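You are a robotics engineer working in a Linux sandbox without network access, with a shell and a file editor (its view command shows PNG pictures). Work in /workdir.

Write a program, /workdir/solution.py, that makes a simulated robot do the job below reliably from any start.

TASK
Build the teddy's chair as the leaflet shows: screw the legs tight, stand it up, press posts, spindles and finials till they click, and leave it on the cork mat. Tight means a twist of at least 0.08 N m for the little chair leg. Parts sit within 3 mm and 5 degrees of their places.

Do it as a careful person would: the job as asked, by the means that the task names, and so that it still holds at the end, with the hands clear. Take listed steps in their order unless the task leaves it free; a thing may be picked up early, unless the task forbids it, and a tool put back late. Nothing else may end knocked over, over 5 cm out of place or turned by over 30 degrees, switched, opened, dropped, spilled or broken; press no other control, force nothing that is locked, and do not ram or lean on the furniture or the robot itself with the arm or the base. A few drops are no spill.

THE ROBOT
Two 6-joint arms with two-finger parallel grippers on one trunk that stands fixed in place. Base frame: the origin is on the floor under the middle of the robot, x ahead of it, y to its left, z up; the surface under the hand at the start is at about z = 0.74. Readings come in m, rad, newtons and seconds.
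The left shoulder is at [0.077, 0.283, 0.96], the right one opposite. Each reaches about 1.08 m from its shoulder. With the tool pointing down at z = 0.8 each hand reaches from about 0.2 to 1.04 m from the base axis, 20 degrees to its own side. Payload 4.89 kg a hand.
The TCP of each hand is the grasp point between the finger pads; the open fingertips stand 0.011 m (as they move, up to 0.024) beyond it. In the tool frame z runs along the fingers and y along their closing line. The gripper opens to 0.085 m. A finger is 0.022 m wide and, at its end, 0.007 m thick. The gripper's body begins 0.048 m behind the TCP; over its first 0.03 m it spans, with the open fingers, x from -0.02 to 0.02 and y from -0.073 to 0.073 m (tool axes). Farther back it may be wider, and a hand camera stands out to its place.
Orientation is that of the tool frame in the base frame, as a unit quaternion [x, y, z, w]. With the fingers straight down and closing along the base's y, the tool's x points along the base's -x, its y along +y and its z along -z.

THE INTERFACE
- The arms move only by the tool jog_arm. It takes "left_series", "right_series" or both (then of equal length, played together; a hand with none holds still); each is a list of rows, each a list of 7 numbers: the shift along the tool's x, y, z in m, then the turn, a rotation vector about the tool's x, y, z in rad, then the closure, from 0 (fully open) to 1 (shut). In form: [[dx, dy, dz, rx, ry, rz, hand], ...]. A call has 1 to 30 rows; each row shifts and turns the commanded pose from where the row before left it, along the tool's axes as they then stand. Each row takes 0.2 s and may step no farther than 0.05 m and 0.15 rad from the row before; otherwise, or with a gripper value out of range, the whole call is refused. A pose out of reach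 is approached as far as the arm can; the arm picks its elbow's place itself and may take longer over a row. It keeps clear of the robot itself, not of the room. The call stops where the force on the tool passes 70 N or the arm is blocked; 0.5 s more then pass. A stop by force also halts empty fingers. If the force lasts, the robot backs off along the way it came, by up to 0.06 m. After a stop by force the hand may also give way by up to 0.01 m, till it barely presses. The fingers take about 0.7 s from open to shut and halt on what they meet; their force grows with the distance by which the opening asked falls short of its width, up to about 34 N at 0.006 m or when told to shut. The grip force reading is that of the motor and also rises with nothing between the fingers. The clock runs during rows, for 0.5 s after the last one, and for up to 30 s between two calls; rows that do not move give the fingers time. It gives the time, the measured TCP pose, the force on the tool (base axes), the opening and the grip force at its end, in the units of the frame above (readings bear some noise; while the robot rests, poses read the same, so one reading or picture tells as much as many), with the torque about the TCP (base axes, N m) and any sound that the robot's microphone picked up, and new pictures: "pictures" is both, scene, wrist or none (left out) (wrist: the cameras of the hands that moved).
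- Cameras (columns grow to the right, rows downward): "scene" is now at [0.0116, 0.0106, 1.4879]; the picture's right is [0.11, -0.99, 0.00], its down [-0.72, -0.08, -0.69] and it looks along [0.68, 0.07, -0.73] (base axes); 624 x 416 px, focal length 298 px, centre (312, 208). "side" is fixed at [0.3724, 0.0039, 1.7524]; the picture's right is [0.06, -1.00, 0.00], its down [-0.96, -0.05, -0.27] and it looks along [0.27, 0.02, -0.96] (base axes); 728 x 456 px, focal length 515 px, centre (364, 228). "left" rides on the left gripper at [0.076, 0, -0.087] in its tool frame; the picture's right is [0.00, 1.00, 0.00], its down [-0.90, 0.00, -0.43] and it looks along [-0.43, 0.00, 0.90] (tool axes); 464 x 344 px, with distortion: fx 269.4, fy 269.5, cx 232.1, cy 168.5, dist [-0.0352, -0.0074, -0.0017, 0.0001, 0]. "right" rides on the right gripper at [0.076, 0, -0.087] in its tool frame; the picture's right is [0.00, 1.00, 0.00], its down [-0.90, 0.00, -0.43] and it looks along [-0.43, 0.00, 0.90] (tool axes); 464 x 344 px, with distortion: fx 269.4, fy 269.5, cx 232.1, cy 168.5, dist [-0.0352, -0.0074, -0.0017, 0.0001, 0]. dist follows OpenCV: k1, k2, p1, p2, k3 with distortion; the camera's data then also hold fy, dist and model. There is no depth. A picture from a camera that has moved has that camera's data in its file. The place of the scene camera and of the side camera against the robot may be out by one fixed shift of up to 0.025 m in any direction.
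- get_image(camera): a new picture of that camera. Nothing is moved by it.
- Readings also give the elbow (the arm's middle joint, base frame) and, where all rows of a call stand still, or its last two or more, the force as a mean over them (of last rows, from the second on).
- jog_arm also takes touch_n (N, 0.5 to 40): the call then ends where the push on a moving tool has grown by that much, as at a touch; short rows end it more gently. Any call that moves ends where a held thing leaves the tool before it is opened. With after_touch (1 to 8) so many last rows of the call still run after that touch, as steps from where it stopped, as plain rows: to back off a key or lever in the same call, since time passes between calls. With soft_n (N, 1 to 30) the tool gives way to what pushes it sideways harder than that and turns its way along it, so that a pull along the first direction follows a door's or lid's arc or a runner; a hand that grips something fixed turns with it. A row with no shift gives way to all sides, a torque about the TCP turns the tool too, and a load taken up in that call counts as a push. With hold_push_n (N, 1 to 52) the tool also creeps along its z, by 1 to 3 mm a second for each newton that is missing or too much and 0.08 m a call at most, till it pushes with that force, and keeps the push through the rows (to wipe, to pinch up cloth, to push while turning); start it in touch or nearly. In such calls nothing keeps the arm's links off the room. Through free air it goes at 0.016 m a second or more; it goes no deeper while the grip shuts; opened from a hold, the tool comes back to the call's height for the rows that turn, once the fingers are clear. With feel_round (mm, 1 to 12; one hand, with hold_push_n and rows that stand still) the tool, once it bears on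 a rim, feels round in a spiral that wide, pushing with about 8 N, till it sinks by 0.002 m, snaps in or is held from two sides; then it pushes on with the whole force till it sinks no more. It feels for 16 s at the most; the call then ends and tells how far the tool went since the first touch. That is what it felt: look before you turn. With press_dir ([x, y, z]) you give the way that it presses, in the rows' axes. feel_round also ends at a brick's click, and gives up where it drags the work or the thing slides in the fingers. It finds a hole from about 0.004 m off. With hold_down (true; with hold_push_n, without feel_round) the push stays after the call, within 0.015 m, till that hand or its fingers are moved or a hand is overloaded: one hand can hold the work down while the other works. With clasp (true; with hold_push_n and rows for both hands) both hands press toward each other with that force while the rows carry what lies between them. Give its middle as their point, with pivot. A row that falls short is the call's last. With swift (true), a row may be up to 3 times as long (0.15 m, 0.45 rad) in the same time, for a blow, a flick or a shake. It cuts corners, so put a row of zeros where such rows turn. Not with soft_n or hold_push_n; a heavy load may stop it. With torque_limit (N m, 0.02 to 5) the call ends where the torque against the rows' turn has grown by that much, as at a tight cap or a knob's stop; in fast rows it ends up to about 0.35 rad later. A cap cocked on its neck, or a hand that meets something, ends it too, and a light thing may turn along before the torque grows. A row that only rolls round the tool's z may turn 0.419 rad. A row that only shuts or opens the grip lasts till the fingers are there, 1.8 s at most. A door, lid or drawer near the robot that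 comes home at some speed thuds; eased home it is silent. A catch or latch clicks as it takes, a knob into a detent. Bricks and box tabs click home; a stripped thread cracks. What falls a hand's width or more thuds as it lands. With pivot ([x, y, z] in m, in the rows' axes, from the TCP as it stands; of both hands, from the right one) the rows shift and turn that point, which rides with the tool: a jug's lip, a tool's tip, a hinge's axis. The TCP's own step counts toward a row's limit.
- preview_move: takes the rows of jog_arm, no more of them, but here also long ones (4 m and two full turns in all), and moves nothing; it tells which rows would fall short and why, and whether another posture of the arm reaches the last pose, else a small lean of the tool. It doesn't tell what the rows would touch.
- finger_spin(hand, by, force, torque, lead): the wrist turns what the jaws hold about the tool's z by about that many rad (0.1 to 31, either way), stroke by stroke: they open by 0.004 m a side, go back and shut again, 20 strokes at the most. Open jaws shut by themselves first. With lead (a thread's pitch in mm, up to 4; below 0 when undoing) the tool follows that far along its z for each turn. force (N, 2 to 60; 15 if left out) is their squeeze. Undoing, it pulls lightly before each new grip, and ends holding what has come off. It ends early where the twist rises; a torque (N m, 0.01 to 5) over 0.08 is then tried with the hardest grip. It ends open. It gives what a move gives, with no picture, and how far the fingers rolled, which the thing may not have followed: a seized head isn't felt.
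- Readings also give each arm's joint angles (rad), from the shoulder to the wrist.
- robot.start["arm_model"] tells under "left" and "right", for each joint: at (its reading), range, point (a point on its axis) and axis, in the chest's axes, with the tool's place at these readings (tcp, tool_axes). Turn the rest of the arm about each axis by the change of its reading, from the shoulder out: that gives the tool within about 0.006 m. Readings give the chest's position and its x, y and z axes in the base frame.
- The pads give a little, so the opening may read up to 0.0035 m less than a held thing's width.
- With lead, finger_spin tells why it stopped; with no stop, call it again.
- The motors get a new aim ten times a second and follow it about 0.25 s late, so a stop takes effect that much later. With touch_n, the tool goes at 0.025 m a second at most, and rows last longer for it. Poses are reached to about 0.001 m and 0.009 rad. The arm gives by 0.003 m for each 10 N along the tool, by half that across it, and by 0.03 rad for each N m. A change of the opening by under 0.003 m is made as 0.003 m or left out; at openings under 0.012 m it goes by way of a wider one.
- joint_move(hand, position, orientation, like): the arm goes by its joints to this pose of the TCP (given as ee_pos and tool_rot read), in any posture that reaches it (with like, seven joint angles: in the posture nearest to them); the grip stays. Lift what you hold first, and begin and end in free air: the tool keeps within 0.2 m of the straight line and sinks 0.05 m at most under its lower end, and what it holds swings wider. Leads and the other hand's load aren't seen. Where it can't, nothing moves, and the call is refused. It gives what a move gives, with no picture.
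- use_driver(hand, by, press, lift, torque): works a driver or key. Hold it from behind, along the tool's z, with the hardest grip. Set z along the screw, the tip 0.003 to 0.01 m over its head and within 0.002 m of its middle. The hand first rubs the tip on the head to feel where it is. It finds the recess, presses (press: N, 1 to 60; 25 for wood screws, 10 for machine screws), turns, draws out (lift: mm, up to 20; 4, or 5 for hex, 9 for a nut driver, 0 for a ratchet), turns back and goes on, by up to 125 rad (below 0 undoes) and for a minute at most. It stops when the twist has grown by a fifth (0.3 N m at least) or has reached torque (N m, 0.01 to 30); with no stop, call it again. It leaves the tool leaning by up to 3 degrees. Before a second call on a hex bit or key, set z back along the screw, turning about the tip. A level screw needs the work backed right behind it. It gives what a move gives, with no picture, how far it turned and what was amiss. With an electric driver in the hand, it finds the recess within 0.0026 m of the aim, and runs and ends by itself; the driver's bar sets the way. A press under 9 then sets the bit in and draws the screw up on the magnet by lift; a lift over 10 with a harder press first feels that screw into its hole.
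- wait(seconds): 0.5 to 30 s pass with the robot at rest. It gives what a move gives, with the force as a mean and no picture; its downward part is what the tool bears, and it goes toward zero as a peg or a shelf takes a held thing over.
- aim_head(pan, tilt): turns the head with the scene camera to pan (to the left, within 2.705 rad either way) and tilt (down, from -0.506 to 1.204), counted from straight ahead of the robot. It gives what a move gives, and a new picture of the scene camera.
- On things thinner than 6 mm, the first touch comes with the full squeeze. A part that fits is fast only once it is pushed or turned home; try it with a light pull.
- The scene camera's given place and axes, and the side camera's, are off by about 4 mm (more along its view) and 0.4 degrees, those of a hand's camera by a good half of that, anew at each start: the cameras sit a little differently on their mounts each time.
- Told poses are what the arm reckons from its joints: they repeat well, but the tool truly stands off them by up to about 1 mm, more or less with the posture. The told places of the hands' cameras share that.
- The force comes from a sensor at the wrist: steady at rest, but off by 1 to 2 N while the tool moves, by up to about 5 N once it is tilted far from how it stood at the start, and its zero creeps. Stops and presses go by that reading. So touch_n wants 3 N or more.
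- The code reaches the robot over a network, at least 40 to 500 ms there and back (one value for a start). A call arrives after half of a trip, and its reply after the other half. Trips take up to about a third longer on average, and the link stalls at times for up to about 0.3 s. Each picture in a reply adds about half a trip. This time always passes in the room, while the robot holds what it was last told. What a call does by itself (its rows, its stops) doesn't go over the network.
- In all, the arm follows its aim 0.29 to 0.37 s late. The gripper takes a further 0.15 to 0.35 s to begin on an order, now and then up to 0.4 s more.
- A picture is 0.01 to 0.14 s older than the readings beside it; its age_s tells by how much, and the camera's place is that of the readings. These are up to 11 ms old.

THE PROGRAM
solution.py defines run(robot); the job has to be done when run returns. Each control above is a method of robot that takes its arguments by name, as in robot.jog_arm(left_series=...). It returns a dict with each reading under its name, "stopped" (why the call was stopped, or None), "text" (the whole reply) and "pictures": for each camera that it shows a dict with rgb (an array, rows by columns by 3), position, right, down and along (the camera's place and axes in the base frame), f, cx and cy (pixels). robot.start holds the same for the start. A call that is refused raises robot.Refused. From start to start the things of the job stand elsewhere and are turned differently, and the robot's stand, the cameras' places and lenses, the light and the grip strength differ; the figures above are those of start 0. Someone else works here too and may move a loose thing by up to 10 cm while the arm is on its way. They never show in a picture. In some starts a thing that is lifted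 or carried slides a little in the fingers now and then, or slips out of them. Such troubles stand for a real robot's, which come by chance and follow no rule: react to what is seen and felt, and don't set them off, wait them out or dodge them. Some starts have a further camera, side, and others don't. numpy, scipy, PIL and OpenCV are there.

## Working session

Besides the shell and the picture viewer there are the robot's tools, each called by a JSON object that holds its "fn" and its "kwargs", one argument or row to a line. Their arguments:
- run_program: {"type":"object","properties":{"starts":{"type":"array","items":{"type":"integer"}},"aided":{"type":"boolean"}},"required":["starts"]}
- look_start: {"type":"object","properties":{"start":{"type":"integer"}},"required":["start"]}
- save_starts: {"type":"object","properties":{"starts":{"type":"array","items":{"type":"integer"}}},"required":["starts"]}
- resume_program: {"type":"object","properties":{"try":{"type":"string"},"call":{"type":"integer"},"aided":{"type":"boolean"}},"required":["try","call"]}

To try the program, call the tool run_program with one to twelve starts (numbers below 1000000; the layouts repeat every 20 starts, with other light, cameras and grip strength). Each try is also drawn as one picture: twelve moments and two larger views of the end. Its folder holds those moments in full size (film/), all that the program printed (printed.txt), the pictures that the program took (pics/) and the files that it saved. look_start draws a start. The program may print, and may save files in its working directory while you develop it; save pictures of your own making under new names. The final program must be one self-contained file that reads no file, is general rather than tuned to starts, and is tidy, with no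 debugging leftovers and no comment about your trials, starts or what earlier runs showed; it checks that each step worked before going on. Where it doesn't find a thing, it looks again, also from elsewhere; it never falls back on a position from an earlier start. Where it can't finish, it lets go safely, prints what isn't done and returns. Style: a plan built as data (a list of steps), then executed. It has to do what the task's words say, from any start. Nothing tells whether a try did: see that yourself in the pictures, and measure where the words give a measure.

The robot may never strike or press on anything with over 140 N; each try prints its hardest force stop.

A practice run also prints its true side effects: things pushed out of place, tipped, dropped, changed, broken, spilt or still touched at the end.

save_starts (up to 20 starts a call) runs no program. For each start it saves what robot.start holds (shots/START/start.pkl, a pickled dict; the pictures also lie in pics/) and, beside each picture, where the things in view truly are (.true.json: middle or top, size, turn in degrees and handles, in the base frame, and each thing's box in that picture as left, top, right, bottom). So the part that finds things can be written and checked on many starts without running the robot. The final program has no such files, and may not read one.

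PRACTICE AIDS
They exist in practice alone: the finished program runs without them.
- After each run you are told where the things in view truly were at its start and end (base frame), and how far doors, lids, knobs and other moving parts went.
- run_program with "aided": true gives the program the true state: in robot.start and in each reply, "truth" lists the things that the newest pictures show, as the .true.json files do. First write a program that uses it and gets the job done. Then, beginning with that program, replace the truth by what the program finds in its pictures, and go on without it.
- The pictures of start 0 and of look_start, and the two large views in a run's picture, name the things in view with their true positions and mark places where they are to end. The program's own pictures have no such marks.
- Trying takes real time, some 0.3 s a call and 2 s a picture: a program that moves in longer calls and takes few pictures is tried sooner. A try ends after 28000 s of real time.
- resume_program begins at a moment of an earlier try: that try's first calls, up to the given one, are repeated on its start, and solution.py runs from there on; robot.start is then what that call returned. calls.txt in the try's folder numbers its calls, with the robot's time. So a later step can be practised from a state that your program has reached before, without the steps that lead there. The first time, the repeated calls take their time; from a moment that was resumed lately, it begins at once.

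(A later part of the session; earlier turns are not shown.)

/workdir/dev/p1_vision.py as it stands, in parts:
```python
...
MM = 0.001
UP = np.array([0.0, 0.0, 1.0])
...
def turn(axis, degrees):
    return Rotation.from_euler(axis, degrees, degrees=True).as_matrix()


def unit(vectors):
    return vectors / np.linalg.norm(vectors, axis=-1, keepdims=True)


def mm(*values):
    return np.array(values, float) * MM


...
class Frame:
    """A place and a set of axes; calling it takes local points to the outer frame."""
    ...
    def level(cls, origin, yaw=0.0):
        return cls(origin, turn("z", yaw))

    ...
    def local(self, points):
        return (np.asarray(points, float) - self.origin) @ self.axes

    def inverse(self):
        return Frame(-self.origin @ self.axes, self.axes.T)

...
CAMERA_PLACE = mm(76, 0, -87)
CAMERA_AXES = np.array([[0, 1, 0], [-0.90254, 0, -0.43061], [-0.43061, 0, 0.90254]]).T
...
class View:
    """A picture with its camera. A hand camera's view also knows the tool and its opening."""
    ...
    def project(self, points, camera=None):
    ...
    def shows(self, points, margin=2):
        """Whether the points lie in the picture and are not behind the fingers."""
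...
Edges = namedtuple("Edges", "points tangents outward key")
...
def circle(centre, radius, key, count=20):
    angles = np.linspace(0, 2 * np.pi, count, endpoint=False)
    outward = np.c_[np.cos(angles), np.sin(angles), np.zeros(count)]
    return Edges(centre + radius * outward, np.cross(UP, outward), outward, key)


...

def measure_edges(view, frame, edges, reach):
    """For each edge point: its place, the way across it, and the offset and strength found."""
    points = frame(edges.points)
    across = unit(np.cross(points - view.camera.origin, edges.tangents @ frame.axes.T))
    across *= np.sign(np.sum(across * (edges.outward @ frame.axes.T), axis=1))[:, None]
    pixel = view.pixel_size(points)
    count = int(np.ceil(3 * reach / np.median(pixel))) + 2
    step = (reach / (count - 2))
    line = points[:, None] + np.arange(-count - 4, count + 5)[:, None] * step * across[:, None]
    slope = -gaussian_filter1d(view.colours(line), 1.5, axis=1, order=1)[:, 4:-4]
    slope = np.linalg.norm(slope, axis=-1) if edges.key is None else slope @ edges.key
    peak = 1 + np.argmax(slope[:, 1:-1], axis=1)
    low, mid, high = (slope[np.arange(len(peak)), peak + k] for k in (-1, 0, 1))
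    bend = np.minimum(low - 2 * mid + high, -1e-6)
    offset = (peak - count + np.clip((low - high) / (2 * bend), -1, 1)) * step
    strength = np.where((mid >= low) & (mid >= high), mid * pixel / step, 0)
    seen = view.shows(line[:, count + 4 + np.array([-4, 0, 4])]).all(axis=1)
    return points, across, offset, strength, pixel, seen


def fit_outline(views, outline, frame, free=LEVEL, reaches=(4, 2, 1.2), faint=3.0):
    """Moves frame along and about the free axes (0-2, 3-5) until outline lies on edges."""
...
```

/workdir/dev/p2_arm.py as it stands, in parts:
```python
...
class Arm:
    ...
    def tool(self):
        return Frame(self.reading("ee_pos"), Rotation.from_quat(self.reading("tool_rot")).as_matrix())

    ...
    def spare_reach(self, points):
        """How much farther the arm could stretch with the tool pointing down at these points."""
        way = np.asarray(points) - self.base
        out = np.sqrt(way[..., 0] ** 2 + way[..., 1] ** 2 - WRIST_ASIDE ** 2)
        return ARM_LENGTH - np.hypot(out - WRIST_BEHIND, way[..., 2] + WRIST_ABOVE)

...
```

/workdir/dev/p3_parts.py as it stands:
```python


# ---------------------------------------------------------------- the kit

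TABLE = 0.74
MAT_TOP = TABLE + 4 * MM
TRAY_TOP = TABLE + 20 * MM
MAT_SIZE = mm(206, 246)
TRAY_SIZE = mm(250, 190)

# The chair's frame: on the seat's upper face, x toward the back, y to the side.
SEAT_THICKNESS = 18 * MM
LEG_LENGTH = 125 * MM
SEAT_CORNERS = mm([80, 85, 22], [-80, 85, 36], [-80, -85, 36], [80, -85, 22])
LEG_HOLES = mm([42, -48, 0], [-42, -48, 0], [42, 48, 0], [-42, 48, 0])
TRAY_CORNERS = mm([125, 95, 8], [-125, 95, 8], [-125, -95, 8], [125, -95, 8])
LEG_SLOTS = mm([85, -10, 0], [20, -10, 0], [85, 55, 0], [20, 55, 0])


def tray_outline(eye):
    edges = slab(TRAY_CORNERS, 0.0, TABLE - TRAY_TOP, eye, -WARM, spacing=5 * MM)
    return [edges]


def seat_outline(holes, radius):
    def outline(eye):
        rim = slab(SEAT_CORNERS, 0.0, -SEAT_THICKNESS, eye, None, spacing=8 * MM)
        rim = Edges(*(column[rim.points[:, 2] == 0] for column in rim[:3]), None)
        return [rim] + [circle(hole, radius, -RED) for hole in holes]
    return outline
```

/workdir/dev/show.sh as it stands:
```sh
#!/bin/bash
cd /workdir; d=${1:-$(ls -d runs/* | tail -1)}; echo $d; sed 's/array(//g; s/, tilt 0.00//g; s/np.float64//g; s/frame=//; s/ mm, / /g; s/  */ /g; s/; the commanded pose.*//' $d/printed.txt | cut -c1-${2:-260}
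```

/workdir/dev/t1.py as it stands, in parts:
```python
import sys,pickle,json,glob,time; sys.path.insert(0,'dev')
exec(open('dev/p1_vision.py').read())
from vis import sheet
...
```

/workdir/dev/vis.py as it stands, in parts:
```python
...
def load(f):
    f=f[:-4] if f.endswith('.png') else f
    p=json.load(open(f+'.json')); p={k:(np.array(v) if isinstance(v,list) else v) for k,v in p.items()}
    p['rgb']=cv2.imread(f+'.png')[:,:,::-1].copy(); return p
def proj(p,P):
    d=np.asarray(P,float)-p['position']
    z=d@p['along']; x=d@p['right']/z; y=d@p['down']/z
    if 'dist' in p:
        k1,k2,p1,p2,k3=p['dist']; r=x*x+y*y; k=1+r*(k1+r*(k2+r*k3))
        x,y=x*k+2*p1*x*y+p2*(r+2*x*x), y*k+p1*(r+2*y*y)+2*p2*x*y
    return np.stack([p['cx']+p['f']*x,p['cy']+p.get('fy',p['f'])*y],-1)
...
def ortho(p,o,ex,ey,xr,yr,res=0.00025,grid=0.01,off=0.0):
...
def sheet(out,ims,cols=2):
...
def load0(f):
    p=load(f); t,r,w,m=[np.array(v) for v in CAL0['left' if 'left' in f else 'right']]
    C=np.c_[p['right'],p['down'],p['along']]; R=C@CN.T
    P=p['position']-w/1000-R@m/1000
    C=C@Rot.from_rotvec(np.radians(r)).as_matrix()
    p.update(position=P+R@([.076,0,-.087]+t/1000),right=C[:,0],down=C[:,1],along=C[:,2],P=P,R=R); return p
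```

{"fn": "run_program", "kwargs": {
  "starts": [0],
  "aided": true
}}

```text
start 0: the program crashed; ended at 260 s after 183 calls; force stops 0; side effects: none; picture: runs/010_start0/film.png
truly, at the start (base frame, m): cork mat top [0.718, 0.102, 0.744], turned -110.0 degrees; little chair seat middle [0.718, 0.102, 0.753], turned 70.0 degrees; armrest middle [0.729, 0.32, 0.773], turned -90.0 degrees; armrest middle [0.64, 0.408, 0.773], turned 0.0 degrees; top rail middle [0.58, -0.255, 0.777], turned -90.0 degrees; little chair leg middle [0.769, 0.443, 0.818], turned -90.0 degrees; little chair leg middle [0.769, 0.378, 0.818], turned -90.0 degrees; little chair leg middle [0.704, 0.443, 0.818], turned -90.0 degrees; little chair leg middle [0.704, 0.378, 0.818], turned -90.0 degrees; back post middle [0.76, -0.195, 0.824], turned -90.0 degrees; back post middle [0.76, -0.315, 0.824], turned -90.0 degrees; short arm post middle [0.645, -0.195, 0.789], turned -90.0 degrees; short arm post middle [0.645, -0.315, 0.789], turned -90.0 degrees; back spindle middle [0.703, -0.195, 0.821], turned -90.0 degrees; back spindle middle [0.73, -0.255, 0.821], turned -90.0 degrees; back spindle middle [0.703, -0.315, 0.821], turned -90.0 degrees
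truly, at the end (base frame, m): cork mat top [0.718, 0.102, 0.744], turned -110.0 degrees; little chair seat middle [0.718, 0.102, 0.753], turned 70.0 degrees; armrest middle [0.729, 0.32, 0.773], turned -90.0 degrees; armrest middle [0.64, 0.408, 0.773], turned 0.0 degrees; top rail middle [0.58, -0.255, 0.777], turned -90.0 degrees; little chair leg middle [0.769, 0.442, 0.818], turned -90.0 degrees; little chair leg middle [0.737, 0.289, 0.79], turned -13.0 degrees; little chair leg middle [0.704, 0.443, 0.818], turned -90.0 degrees; little chair leg middle [0.704, 0.378, 0.818], turned -90.0 degrees; back post middle [0.76, -0.194, 0.824], turned -90.0 degrees; back post middle [0.76, -0.315, 0.824], turned -90.0 degrees; short arm post middle [0.645, -0.195, 0.789], turned -90.0 degrees; short arm post middle [0.645, -0.315, 0.789], turned -90.0 degrees; back spindle middle [0.721, -0.195, 0.821], turned -90.0 degrees; back spindle middle [0.73, -0.255, 0.821], turned -90.0 degrees; back spindle middle [0.703, -0.315, 0.821], turned -90.0 degrees
 t=103.4 probe (33, -60) [(148, 5.6), (141, 8.9), (134, 9.2), (127, 9.2), (120, 9.6), (113, 9.6), (106, 9.9), (99, 9.9), (92, 10.6)]
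#99 t=140.5 probe (-25, 60) [(88, 7.3), (81, 16.5), (74, 16.5), (67, 16.5), (60, 16.5), (53, 16.5), (46, 16.5), (39, 16.5), (32, 16.5)]
#102 t=148.9 spot [719.4 102.  762. ] mm, yaw -20.25, tilt 0.00 4
#112 t=167.8 calib left 20 [-0.43 -0.8  -0.02] [0.33 0.15 0.09] 0.0649707071058409 [718.1 102.6 762. ] mm, yaw -19.92, tilt 0.00
#114 t=172.1 tray left [682.5 386.5 760. ] mm, yaw -0.00, tilt 0.00 0.67 Fit(frame=[684.  388.2 760. ] mm, yaw 0.06, tilt 0.00, share=np.float64(0.9318181818181818), spread=array([0., 0., 0.]), shares=array([0.93]))
#114 t=172.1 CHECKPOINT calibrated
#151 t=218.3 probe (85, 55) [(142, 13.2), (137, 13.9), (132, 14.9), (127, 15.8), (122, 16.5), (117, 17.2), (112, 18.5), (107, 19.1), (102, 20.1), (97, 20.1), (92, 20.1), (87, 20.5)]
#169 t=242.8 probe (-95, 45) [(42, 0.0), (38, 18.2), (34, 18.5), (30, 18.2), (26, 18.2)]
#171 t=247.4 tray Fit(frame=[684. 388. 760.] mm, yaw 0.05, tilt 0.00, share=np.float64(0.826530612244898), spread=array([0., 0., 0.]), shares=array([0.83])) [-0.03 -0.16  0.  ]
#181 t=257.1 grip 0.0182
#181 t=257.1 held [  0.16   0.   115.1 ]
#183 t=260.1 TEXT stopped in row 4 (left hand): the held thing left the tool; the commanded pose is now the measured one
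Traceback (most recent call last):
  File "solution.py", line 783, in run
    job.screw_leg(i); checkpoint(f'leg{i}')
    ~~~~~~~~~~~~~^^^
  File "solution.py", line 598, in screw_leg
    self.travel(arm, Frame(self.seat(hole) + UP * (hold + 60 * MM), axes), height=1.05)
    ~~~~~~~~~~~^^^^^^^^^^^^^^^^^^^^^^^^^^^^^^^^^^^^^^^^^^^^^^^^^^^^^^^^^^^^^^^^^^^^^^^^
  File "solution.py", line 509, in travel
    arm.move(*[b for a, b in zip([tool] + stops, stops)
    ~~~~~~~~^^^^^^^^^^^^^^^^^^^^^^^^^^^^^^^^^^^^^^^^^^^
  File "solution.py", line 409, in move
    raise Trouble(f"the {self.side} arm was stopped: {reply['stopped']}")
<run_path>.Trouble: the left arm was stopped: stopped in row 4 (left hand): the held thing left the tool; the commanded pose is now the measured one
```

```bash
cd /workdir; dev/show.sh | head -20; tail -8 runs/010_start0/calls.txt
```

```text
runs/010_start0
#0 t=0.0 {'left': [680. 384. 760.] yaw -0.00, 'right': [ 668. -252. 760.] yaw -0.00} [704. 100. 744.] yaw -21.00
#3 t=6.3 spot [719.6 101.6 762. ] yaw -20.15 4
#13 t=25.0 calib right 20 [ 0.7 -0.66 -1.43] [0.05 0.29 0.14] 0.07185090022069573 [718.2 102.4 762. ] yaw -20.11
#15 t=30.4 tray right [ 670.5 -254.5 760. ] yaw -0.00 0.78 Fit([ 669.9 -255.4 760. ] yaw 0.01, share=(0.9147727272727273), spread=[0., 0., 0.]), shares=[0.91]))
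#43 t=66.6 probe (90, 60) [(155, 7.3), (148, 7.3), (141, 11.6), (134, 11.6), (127, 11.6), (120, 11.6), (113, 11.6), (106, 11.6), (99, 11.6)]
#71 t=103.4 probe (33, -60) [(148, 5.6), (141, 8.9), (134, 9.2), (127, 9.2), (120, 9.6), (113, 9.6), (106, 9.9), (99, 9.9), (92, 10.6)]
#99 t=140.5 probe (-25, 60) [(88, 7.3), (81, 16.5), (74, 16.5), (67, 16.5), (60, 16.5), (53, 16.5), (46, 16.5), (39, 16.5), (32, 16.5)]
#102 t=148.9 spot [719.4 102. 762. ] yaw -20.25 4
#112 t=167.8 calib left 20 [-0.43 -0.8 -0.02] [0.33 0.15 0.09] 0.0649707071058409 [718.1 102.6 762. ] yaw -19.92
#114 t=172.1 tray left [682.5 386.5 760. ] yaw -0.00 0.67 Fit([684. 388.2 760. ] yaw 0.06, share=(0.9318181818181818), spread=[0., 0., 0.]), shares=[0.93]))
#114 t=172.1 CHECKPOINT calibrated
#151 t=218.3 probe (85, 55) [(142, 13.2), (137, 13.9), (132, 14.9), (127, 15.8), (122, 16.5), (117, 17.2), (112, 18.5), (107, 19.1), (102, 20.1), (97, 20.1), (92, 20.1), (87, 20.5)]
#169 t=242.8 probe (-95, 45) [(42, 0.0), (38, 18.2), (34, 18.5), (30, 18.2), (26, 18.2)]
#171 t=247.4 tray Fit([684. 388. 760.] yaw 0.05, share=(0.826530612244898), spread=[0., 0., 0.]), shares=[0.83])) [-0.03 -0.16 0. ]
#181 t=257.1 grip 0.0182
#181 t=257.1 held [ 0.16 0. 115.1 ]
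#183 t=260.1 TEXT stopped in row 4 (left hand): the held thing left the tool
Traceback (most recent call last):
176 252.1 s jog_arm
177 252.9 s jog_arm
178 253.8 s jog_arm
179 254.7 s jog_arm
180 255.6 s jog_arm
181 257.1 s jog_arm
182 258.8 s jog_arm
183 260.1 s jog_arm
```

View /workdir/runs/010_start0/film.png

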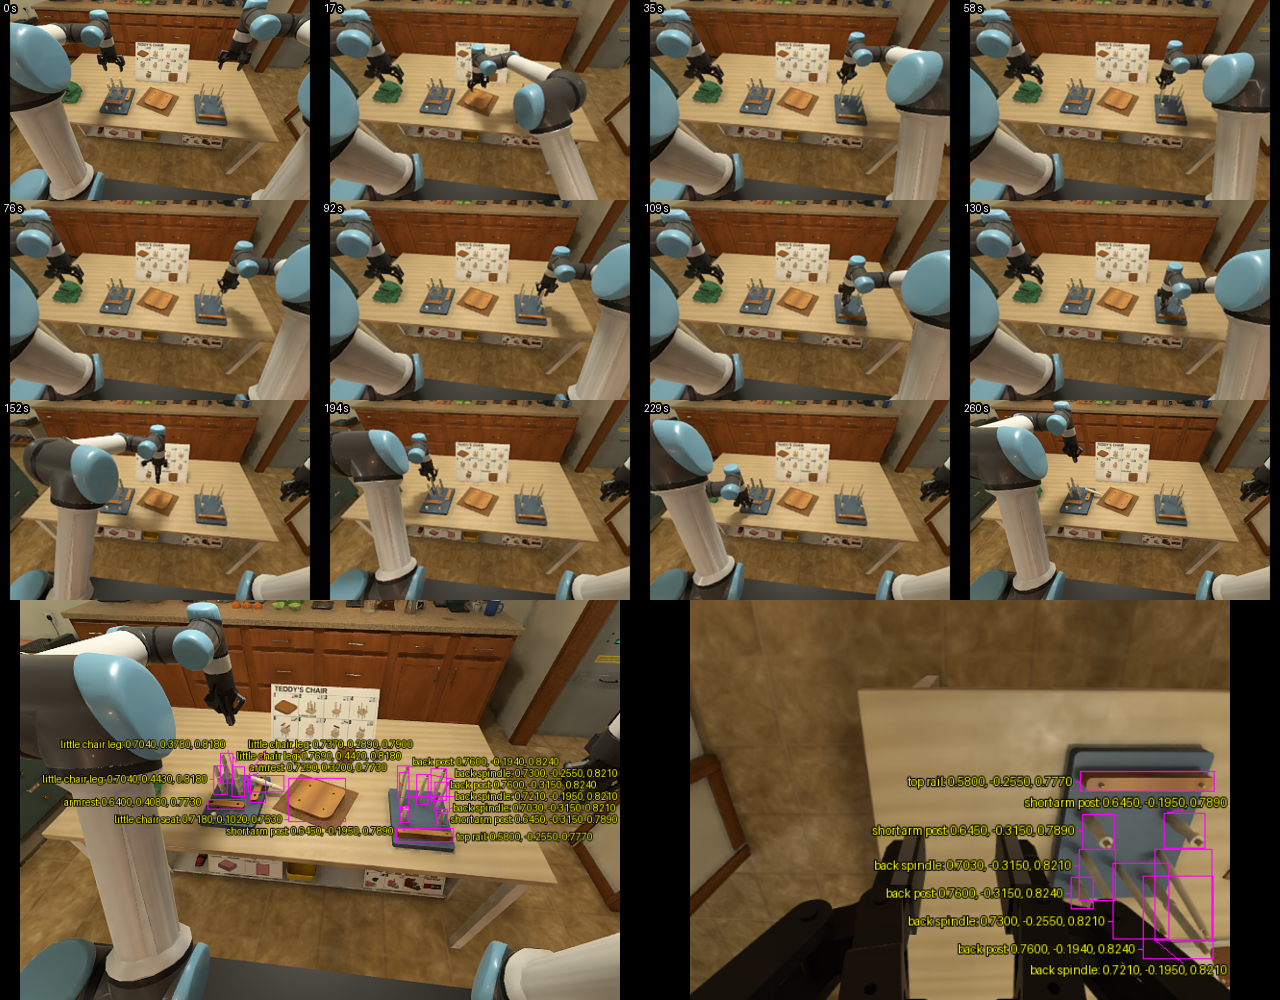

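```bash
cd /workdir; for r in runs/00[2-7]*; do echo $r $(ls $r/pics | grep -c png); done; cat > dev/profs.py <<'E'
import sys,glob,json,numpy as np,cv2
sys.path.insert(0,'dev'); from vis import *
# best side views of the parts in start 0
parts={'leg':(0.704,0.378),'post':(0.760,-0.315),'short':(0.645,-0.315),'spindle':(0.703,-0.315),'finial':(0.5895,0.343)}
for n,(x,y) in parts.items():
    out=[]
    for f in glob.glob('runs/00[2-7]*/pics/*_left.png')+glob.glob('runs/00[2-7]*/pics/*_right.png'):
        p=load(f); h=0.012 if n=='finial' else 0.035 if n=='short' else 0.06
        c=np.array([x,y,0.76+h]); d=c-p['position']
        if d@p['along']<0.05: continue
        uv=proj(p,[[x,y,0.76],[x,y,0.76+2.2*h]])
        if (uv<0).any() or (uv[:,0]>463).any() or (uv[:,1]>343).any(): continue
        out.append((round(np.linalg.norm(uv[0]-uv[1])),f[5:]))
    print(n,sorted(out)[::-1][:5])
E
python3 dev/profs.py
```

```text
runs/002_start0 13
runs/003_start0 16
runs/004_start0 24
runs/005_start0 18
runs/006_start0 15
runs/007_start0 4
leg [(152, '003_start0/pics/015_left.png'), (149, '003_start0/pics/013_left.png'), (132, '005_start0/pics/005_left.png'), (132, '005_start0/pics/003_left.png'), (71, '005_start0/pics/009_left.png')]
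post [(153, '003_start0/pics/037_right.png'), (112, '003_start0/pics/027_right.png'), (109, '003_start0/pics/025_right.png'), (50, '003_start0/pics/020_right.png'), (42, '007_start0/pics/000_right.png')]
short [(85, '003_start0/pics/027_right.png'), (82, '003_start0/pics/037_right.png'), (82, '003_start0/pics/025_right.png'), (66, '003_start0/pics/022_right.png'), (26, '003_start0/pics/031_right.png')]
spindle [(153, '003_start0/pics/037_right.png'), (133, '003_start0/pics/027_right.png'), (128, '003_start0/pics/025_right.png'), (33, '007_start0/pics/000_right.png'), (33, '005_start0/pics/000_right.png')]
finial [(124, '003_start0/pics/025_right.png'), (34, '003_start0/pics/013_left.png'), (16, '004_start0/pics/061_right.png'), (16, '004_start0/pics/032_left.png'), (13, '003_start0/pics/010_left.png')]
```

```bash
cd /workdir; cat > dev/profs2.py <<'E'
import sys,glob,json,numpy as np,cv2
sys.path.insert(0,'dev'); from vis import *
ims=[]
for f,(x,y) in [('003_start0/pics/015_left',(0.704,0.378)),('003_start0/pics/013_left',(0.704,0.443)),('003_start0/pics/037_right',(0.760,-0.315)),('003_start0/pics/037_right',(0.703,-0.315)),('003_start0/pics/027_right',(0.703,-0.315)),('003_start0/pics/027_right',(0.645,-0.315)),('003_start0/pics/037_right',(0.645,-0.315)),('003_start0/pics/013_left',(0.589,0.433))]:
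    p=load0('runs/'+f); c=np.array([x,y,0.76]); d=c-p['position']; d[2]=0; d/=np.linalg.norm(d)
    print(f,np.degrees(np.arctan2(p['position'][2]-0.82,np.linalg.norm((c-p['position'])[:2]))))
    ims.append(ortho(p,c,np.cross(d,[0,0,1]),[0,0,1],(-.018,.018),(-.012,.15),res=0.00018))
sheet('tmp/a.png',ims,8)
E
python3 dev/profs2.py
```

```text
003_start0/pics/015_left 24.833465216560032
003_start0/pics/013_left 12.75439898605349
003_start0/pics/037_right 26.430203867173734
003_start0/pics/037_right 27.514146835445473
003_start0/pics/027_right 26.25921446744016
003_start0/pics/027_right 33.023531674632345
003_start0/pics/037_right 26.623481171087004
003_start0/pics/013_left 22.06279285786464
```

View /workdir/tmp/a.png

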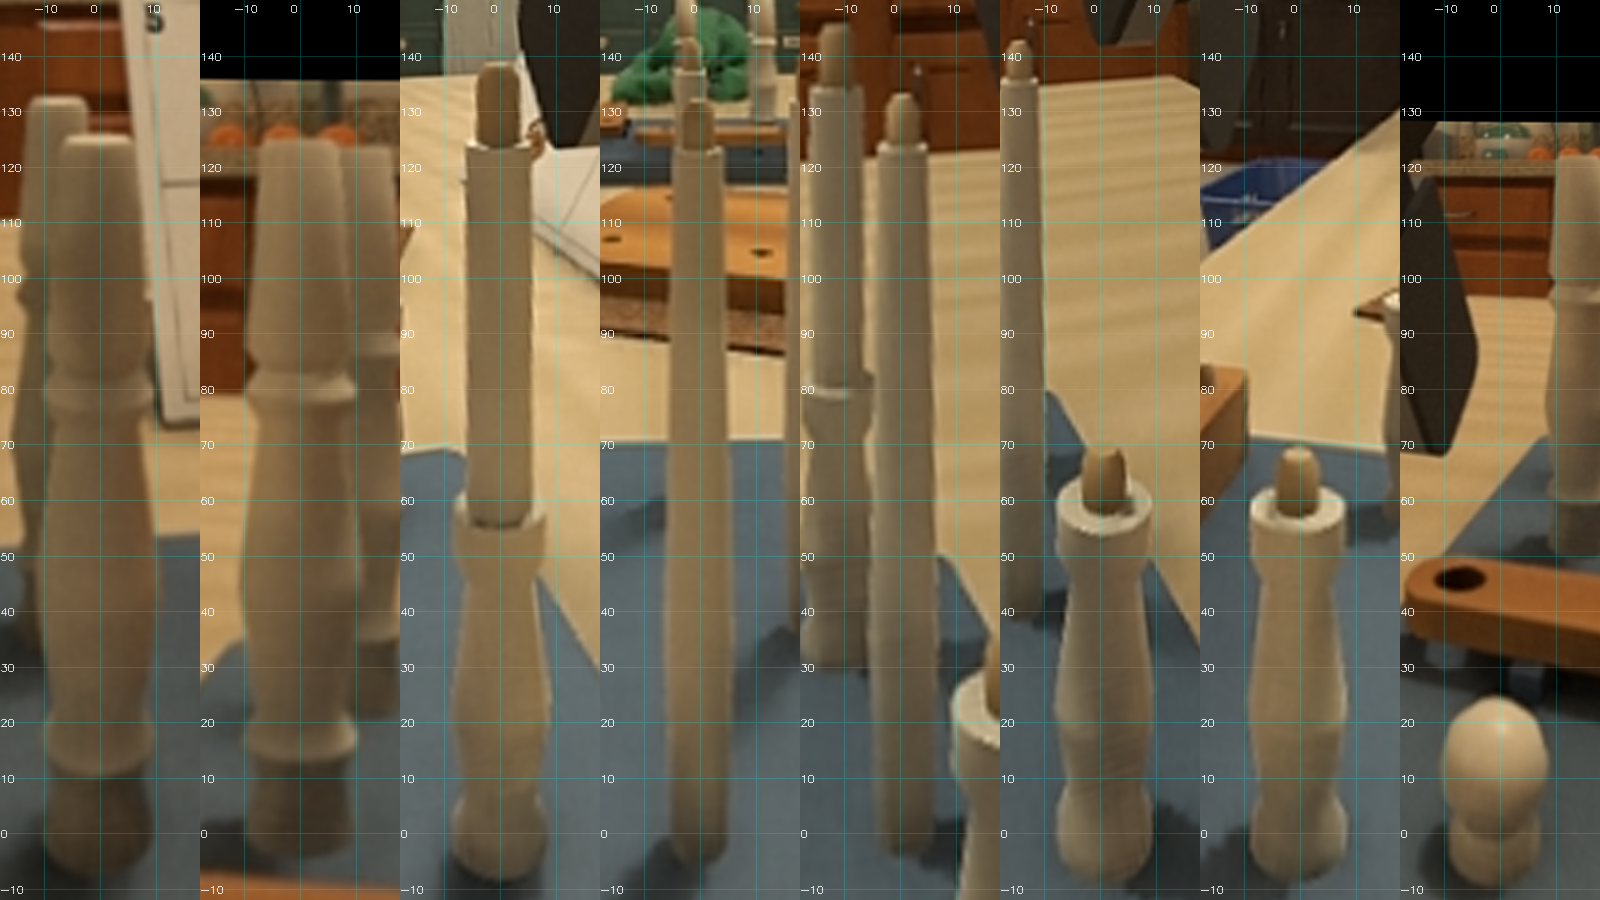

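```bash
cd /workdir; python3 - <<'E'
s=open('dev/p1_vision.py').read()
s=s.replace('''def measure_edges(''','''def lathe(profile):
    """Outline of a turned part. The profile lists height and radius from the bottom up."""
    path = np.array([[profile[0][0], 0], *profile, [profile[-1][0], 0]])
    along = np.r_[0, np.cumsum(np.linalg.norm(np.diff(path, axis=0), axis=1))]
    fine = np.arange(0, along[-1], 0.02 * MM)
    z, r = (gaussian_filter1d(np.interp(fine, along, column), 20) for column in path.T)
    lean = np.arctan2(-np.gradient(r), np.gradient(z))
    effort = fine / (3 * MM) + np.r_[0, np.cumsum(np.abs(np.diff(lean)))] / 0.06
    picks = np.searchsorted(effort, np.arange(1, effort[-1] - 1))
    z, r, lean = z[picks], r[picks], lean[picks]
    heights, radii = np.transpose(profile)

    def outline(eye):
        cosine = (r + np.tan(lean) * (z - eye[2])) / np.hypot(*eye[:2])
        k = np.tile(np.flatnonzero(np.abs(cosine) < 1), 2)
        angle = np.arctan2(eye[1], eye[0]) + np.arccos(cosine[k]) * np.repeat([1, -1], len(k) // 2)
        radial = np.c_[np.cos(angle), np.sin(angle), np.zeros(len(k))]
        points = r[k, None] * radial + z[k, None] * UP
        outward = np.cos(lean[k, None]) * radial + np.sin(lean[k, None]) * UP
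        rays = unit(points - eye)
        line = (points + 0.4 * MM * outward)[:, None] + mm(*range(-90, 91, 2))[:, None] * rays[:, None]
        hidden = np.hypot(line[..., 0], line[..., 1]) < np.interp(line[..., 2], heights, radii, 0, 0)
        keep = np.flatnonzero(~hidden.any(axis=1))
        keep = keep[np.unique(np.round(points[keep] / (2 * MM)), axis=0, return_index=True)[1]]
        return [Edges(points[keep], np.cross(outward, rays)[keep], outward[keep], None)]
    return outline


def measure_edges(''')
open('dev/p1_vision.py','w').write(s)
s=open('dev/p3_parts.py').read()
s+='''

POST_FOOT = [(-12, 3.2), (-9, 4), (0, 4), (0, 8.3), (4, 8.3), (10, 7), (24, 8.6), (45, 6.2), (53, 8.3), (59, 8.3)]
LEG_PROFILE = mm((-9, 3), (0, 3), (0, 9.3), (4, 9.3), (11, 8.2), (15, 10.2), (17, 10.2), (22, 8.6), (42, 10.6),
                 (55, 9.7), (76, 7.8), (80, 10.2), (83, 8.5), (86, 9.3), (95, 8.8), (124, 6.4), (125, 5.6))
BACK_POST_PROFILE = mm(*POST_FOOT, (59, 6), (124, 6), (124, 4), (134, 4), (138, 3))
ARM_POST_PROFILE = mm(*POST_FOOT, (59, 4), (65, 4), (69, 3))
SPINDLE_PROFILE = mm((-10, 2.4), (-7, 3), (0, 3), (0, 5), (10, 5.5), (38, 6.1), (80, 5), (124, 4.5), (124, 3),
                     (129, 3), (133, 2.2))
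FINIAL_PROFILE = mm((0, 7.8), (3, 7.5), (5, 6), (8, 8.3), (12, 9.4), (16, 8.6), (20, 6), (23, 2))
'''
open('dev/p3_parts.py','w').write(s)
E
cat > dev/off.py <<'E'
# offline helpers
import sys,glob,pickle,time
sys.path.insert(0,'/workdir/dev')
exec(''.join(open(f).read() for f in sorted(glob.glob('/workdir/dev/p[0-9]*.py'))))
from vis import sheet, load, load0
np.set_printoptions(precision=2, suppress=True, linewidth=220)
def log(*a): print(*a)
MOUNT0={'left':Frame(CAMERA_PLACE+mm(-0.08,-0.63,0.09),CAMERA_AXES@Rotation.from_rotvec(np.radians([.22,.11,.24])).as_matrix()),
        'right':Frame(CAMERA_PLACE+mm(.32,-.57,-1.5),CAMERA_AXES@Rotation.from_rotvec(np.radians([.14,.26,-.02])).as_matrix())}
def V(run,n,mount0=False):
    d=pickle.load(open(glob.glob(f'/workdir/runs/{run}*/v{int(n):04d}.pkl')[0],'rb'))
    v=View(d['picture'],Frame(*d['tool']),MOUNT0[d['side']] if mount0 else Frame(*d['mount']),d['opening']); v.side=d['side']; v.n=n
    return v
def V0(f):
    p=load0('/workdir/runs/'+f); return View(p)
def draw(view,items,sc=3,box=None,flip=None):
    im=cv2.resize(np.clip(view.rgb[...,::-1],0,255).astype(np.uint8),None,fx=sc,fy=sc,interpolation=cv2.INTER_CUBIC)
    allp=[]
    for outline,frame,*col in items:
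        for e in outline(frame.local(view.camera.origin)):
            P=frame(e.points); px=(view.project(P)+0.5)*sc-0.5; allp.append(px)
            for q,s in zip(px,view.shows(P)):
                cv2.circle(im,(int(q[0]*16),int(q[1]*16)),14,(col[0] if col else (0,255,0)) if s else (0,0,255),-1,cv2.LINE_AA,4)
    if box=='auto':
        a=np.concatenate(allp); lo=np.maximum(a.min(0)-40,0).astype(int); hi=(a.max(0)+40).astype(int); im=im[lo[1]:hi[1],lo[0]:hi[0]]
    if flip or (flip is None and view.tool is not None): im=im[::-1,::-1]
    return np.ascontiguousarray(im)
E
cat > tmp/t.py <<'E'
exec(open('/workdir/dev/off.py').read())
ims=[]
for f,(x,y),P in [('003_start0/pics/015_left',(0.704,0.378),LEG_PROFILE),('003_start0/pics/013_left',(0.704,0.443),LEG_PROFILE),('003_start0/pics/037_right',(0.760,-0.315),BACK_POST_PROFILE),('003_start0/pics/027_right',(0.703,-0.315),SPINDLE_PROFILE),('003_start0/pics/037_right',(0.645,-0.315),ARM_POST_PROFILE),('003_start0/pics/013_left',(0.589,0.433),FINIAL_PROFILE)]:
    v=V0(f); o=lathe(P[np.argmax(P[:,0]>=0):]); t=time.time(); fit=fit_outline([v],o,Frame([x,y,.76]),(0,1)); print(fit,time.time()-t)
    ims.append(draw(v,[(o,fit.frame)],5,'auto',flip=False))
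sheet('tmp/a.png',ims,6)
E
python3 tmp/t.py
```

```text
Fit(frame=[703.5 378.5 760. ] mm, yaw -0.00, tilt 0.00, share=np.float64(0.7714285714285715), spread=array([0., 0.]), shares=array([0.77])) 0.007796525955200195
Fit(frame=[703.1 443.  760. ] mm, yaw -0.00, tilt 0.00, share=np.float64(0.7166666666666667), spread=array([0., 0.]), shares=array([0.72])) 0.006254434585571289
Fit(frame=[ 759.2 -316.7  760. ] mm, yaw -0.00, tilt 0.00, share=np.float64(0.8518518518518519), spread=array([0., 0.]), shares=array([0.85])) 0.006983041763305664
Fit(frame=[ 702.2 -315.3  760. ] mm, yaw -0.00, tilt 0.00, share=np.float64(0.8715596330275229), spread=array([0., 0.]), shares=array([0.87])) 0.005727529525756836
Fit(frame=[ 645.  -317.3  760. ] mm, yaw -0.00, tilt 0.00, share=np.float64(0.8045977011494253), spread=array([0., 0.]), shares=array([0.8])) 0.004980802536010742
Fit(frame=[588.9 434.3 760. ] mm, yaw -0.00, tilt 0.00, share=np.float64(0.5681818181818182), spread=array([0., 0.]), shares=array([0.57])) 0.0038919448852539062
```

View /workdir/tmp/a.png

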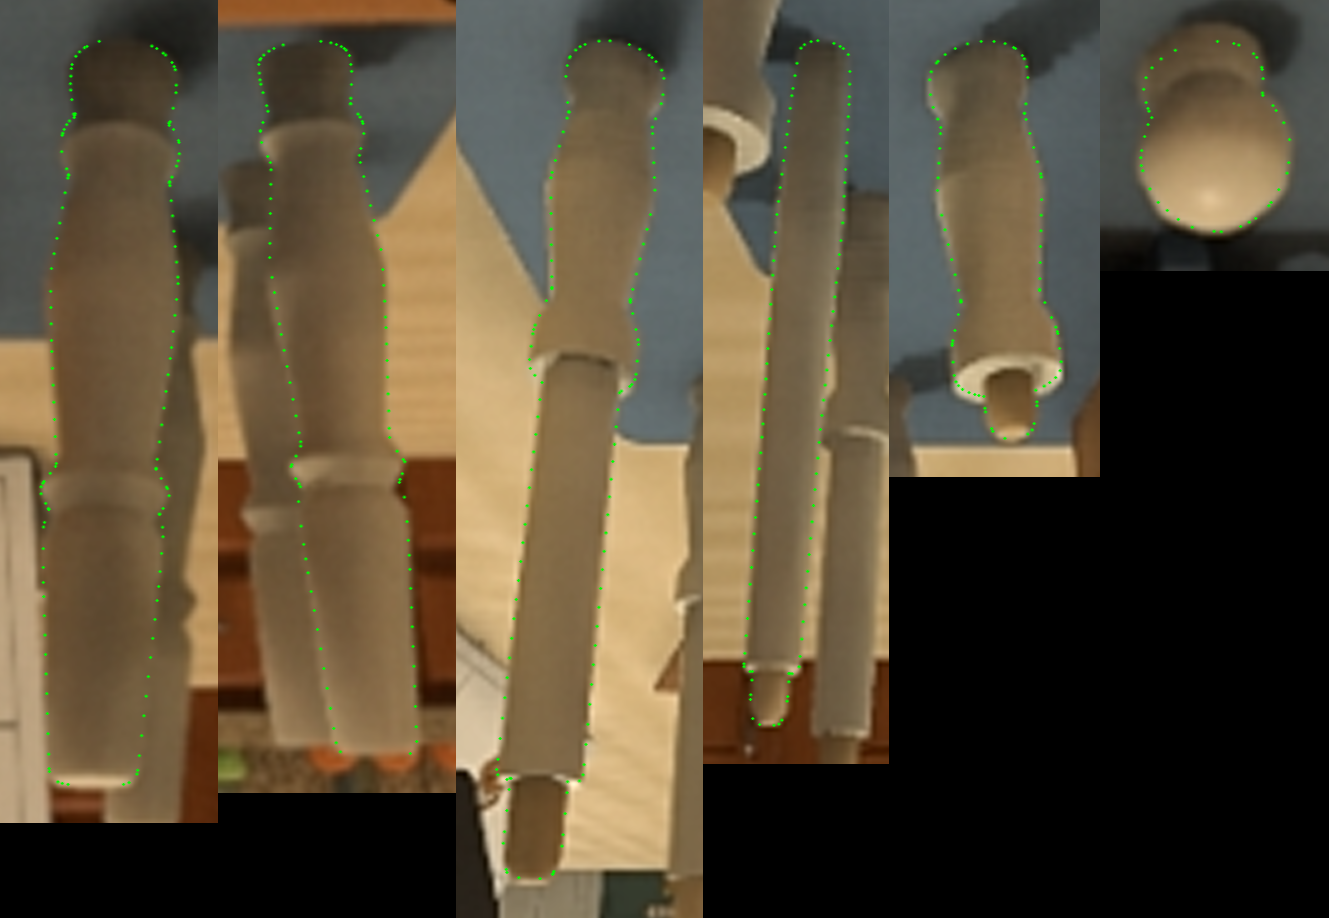

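```bash
cd /workdir; cat > tmp/t.py <<'E'
exec(open('/workdir/dev/off.py').read())
o=lathe(LEG_PROFILE); ims=[]
for n in (45,126,178,232):
    v=V('008',n,True); sc=[]
    for dz in np.arange(-6,36,1.5):
        f=v.tool@Frame(mm(0,0,115+dz),turn('y',180))
        e=o(f.local(v.camera.origin))[0]
        p,a,off,st,px,seen=measure_edges(v,f,e,1.0*MM)
        axial=np.abs(a@f.axes[:,2])
        w=seen*axial**2
        sc.append((round(float((w*np.minimum(st,12)).sum()/w.sum()),1),dz))
    print(n,[s for s,_ in sc]); dz=max(sc)[1]
    f=v.tool@Frame(mm(0,0,115+dz),turn('y',180))
    for free in ((2,),(1,2,3),(0,1,2,3,4)):
        fit=fit_outline([v],o,f,free,reaches=(2,1.5,1)); h=v.tool.inverse()@fit.frame
        print('  ',h.origin/MM,h(mm(0,0,115))/MM,round(fit.share,2),fit.spread*1000)
    ims.append(draw(v,[(o,fit.frame)],4,'auto'))
sheet('tmp/a.png',ims,6)
E
python3 tmp/t.py
```

```text
45 [3.6, 4.1, 6.3, 10.8, 7.5, 9.8, 9.8, 8.4, 4.7, 2.8, 3.4, 3.9, 3.0, 3.1, 3.7, 2.4, 7.7, 10.3, 10.6, 5.6, 3.4, 3.9, 4.4, 5.5, 4.0, 5.9, 6.1, 9.9]
   [ -0.     0.   113.59] [-0.   -0.   -1.41] 0.43 [0.46]
   [  0.     0.49 113.46] [ 0.   -0.32 -1.53] 0.45 [0.34 0.71 7.02]
   [  2.25   0.88 109.14] [ 3.53 -0.45 -5.85] 0.48 [ 1.07  0.29  3.46  4.35 23.55]
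126 [3.0, 3.6, 2.5, 3.9, 10.9, 10.9, 5.2, 3.6, 3.3, 4.0, 4.2, 5.8, 7.3, 9.7, 6.5, 4.0, 3.9, 4.7, 5.1, 4.6, 4.7, 5.1, 5.6, 6.1, 4.7, 5.8, 5.2, 4.7]
   [  0.     0.   116.15] [0.   0.   1.14] 0.37 [0.57]
   [  0.    -1.63 116.05] [0.   0.36 1.07] 0.58 [0.27 0.37 3.71]
   [  3.09  -1.47 111.9 ] [ 4.32  0.27 -3.08] 0.92 [ 0.77  0.22  2.03  2.5  12.08]
178 [2.2, 2.3, 2.6, 3.1, 1.7, 10.9, 11.0, 5.7, 3.5, 4.8, 5.2, 5.5, 3.5, 7.4, 9.5, 6.5, 5.9, 6.1, 4.4, 5.5, 5.6, 5.4, 3.7, 6.6, 5.7, 6.5, 4.2, 4.2]
   [  0.     0.   117.62] [0.   0.   2.62] 0.58 [0.38]
   [  0.     0.25 117.6 ] [0.   0.06 2.6 ] 0.58 [0.31 0.37 3.77]
   [  2.69   0.02 114.66] [ 2.98 -0.03 -0.34] 0.79 [ 0.74  0.2   1.9   2.26 11.38]
232 [4.8, 4.4, 2.7, 5.9, 11.1, 11.1, 4.4, 3.6, 4.6, 5.9, 6.1, 5.6, 9.2, 7.6, 8.0, 6.0, 5.7, 3.3, 4.8, 4.1, 3.9, 4.5, 4.6, 5.8, 6.2, 5.7, 4.9, 3.8]
   [  0.     0.   115.58] [0.   0.   0.58] 0.49 [0.52]
   [  0.    -1.05 115.59] [0.   0.09 0.59] 0.54 [0.3 0.4 3.7]
   [  2.89  -0.84 112.26] [ 3.51  0.15 -2.74] 0.87 [ 0.8   0.22  2.    2.45 12.53]
```

View /workdir/tmp/a.png

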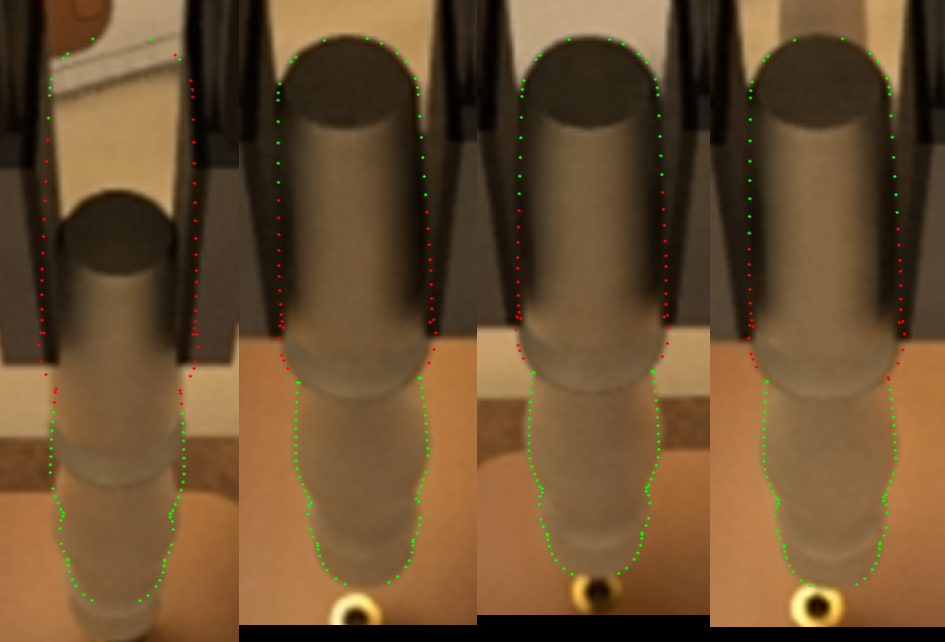

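```bash
cd /workdir; cat > tmp/t.py <<'E'
exec(open('/workdir/dev/off.py').read())
import json
class B: readings={'left_gripper_width':.085,'right_gripper_width':.085}
L,R=Arm(B,'left'),Arm(B,'right')
for s in range(20):
    T=json.load(open(glob.glob(f'shots/{s}/pics/*scene.true.json')[0]))
    T=T if isinstance(T,list) else T.get('things',T)
    seat=[t for t in T if 'seat' in t['name']][0]
    f=Frame.level([*seat.get('centre',seat.get('middle'))[:2],.762],seat['yaw']-90)
    H=f(LEG_HOLES+UP*.125); d=unit((L.base-f.origin)*[1,1,0]); k=0
    while L.spare_reach(H+d*k*MM).min()<.008: k+=1
    legs=np.array([t.get('centre') for t in T if 'leg' in t['name']]); legs[:,2]=.76+.15
    posts=np.array([t.get('centre') for t in T if 'back post' in t['name']]); posts[:,2]=.76+.16
    print(s,f,(L.spare_reach(H)/MM).round(),'shift',k,'right',(R.spare_reach(H+d*k*MM)/MM).round(),'tray',(L.spare_reach(legs).min()/MM).round(),(R.spare_reach(posts).min()/MM).round())
E
python3 tmp/t.py
```

```text
0 [718. 102. 762.] mm, yaw -20.00, tilt 0.00 [128. 209. 137. 219.] shift 0 right [ 84. 129.   5.  47.] tray 188.0 161.0
1 [ 690. -131.  762.] mm, yaw 11.00, tilt 0.00 [  8.  56.  80. 133.] shift 1 right [181. 262. 160. 238.] tray 120.0 141.0
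2 [ 692. -154.  762.] mm, yaw -1.00, tilt 0.00 [ -9.  51.  52. 116.] shift 17 right [206. 282. 168. 240.] tray 182.0 189.0
3 [656.  19. 762.] mm, yaw 13.00, tilt 0.00 [124. 178. 190. 249.] shift 0 right [144. 221. 108. 182.] tray 187.0 174.0
4 [757. -58. 762.] mm, yaw -22.00, tilt 0.00 [ 11.  91.  30. 112.] shift 0 right [128. 184.  58. 110.] tray 148.0 143.0
5 [766.  34. 762.] mm, yaw -21.00, tilt 0.00 [ 54. 135.  66. 148.] shift 0 right [ 79. 130.   5.  52.] tray 165.0 127.0
6 [664. -36. 762.] mm, yaw -16.00, tilt 0.00 [ 93. 168. 125. 204.] shift 0 right [195. 252. 127. 179.] tray 164.0 184.0
7 [760.  -9. 762.] mm, yaw -19.00, tilt 0.00 [ 35. 114.  54. 136.] shift 0 right [102. 158.  32.  84.] tray 109.0 80.0
8 [744. -89. 762.] mm, yaw 17.00, tilt 0.00 [ -8.  39.  66. 117.] shift 17 right [119. 201. 104. 184.] tray 116.0 143.0
9 [708. -89. 762.] mm, yaw 14.00, tilt 0.00 [ 20.  69.  93. 146.] shift 0 right [146. 227. 126. 205.] tray 113.0 143.0
10 [743. -44. 762.] mm, yaw -0.00, tilt 0.00 [ 20.  87.  71. 142.] shift 0 right [111. 185.  67. 138.] tray 94.0 89.0
11 [660.  -6. 762.] mm, yaw -21.00, tilt 0.00 [117. 196. 139. 220.] shift 0 right [189. 238. 114. 158.] tray 177.0 174.0
12 [644.  27. 762.] mm, yaw -17.00, tilt 0.00 [147. 224. 173. 253.] shift 0 right [182. 232. 108. 153.] tray 185.0 174.0
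13 [759.  11. 762.] mm, yaw 19.00, tilt 0.00 [ 34.  86. 103. 160.] shift 0 right [ 54. 136.  34. 114.] tray 104.0 137.0
14 [642. -26. 762.] mm, yaw 15.00, tilt 0.00 [110. 158. 182. 234.] shift 0 right [176. 255. 147. 223.] tray 182.0 184.0
15 [655. -10. 762.] mm, yaw 21.00, tilt 0.00 [109. 152. 186. 233.] shift 0 right [152. 233. 131. 209.] tray 205.0 184.0
16 [663. -54. 762.] mm, yaw -14.00, tilt 0.00 [ 82. 155. 119. 196.] shift 0 right [201. 262. 137. 192.] tray 164.0 191.0
17 [656. -78. 762.] mm, yaw 16.00, tilt 0.00 [ 67. 111. 143. 192.] shift 0 right [187. 267. 165. 244.] tray 153.0 191.0
18 [766. -62. 762.] mm, yaw -25.00, tilt 0.00 [  3.  84.  18. 100.] shift 5 right [127. 180.  55. 103.] tray 107.0 143.0
19 [739.  45. 762.] mm, yaw 24.00, tilt 0.00 [ 68. 115. 141. 193.] shift 0 right [ 50. 132.  34. 114.] tray 155.0 127.0
```

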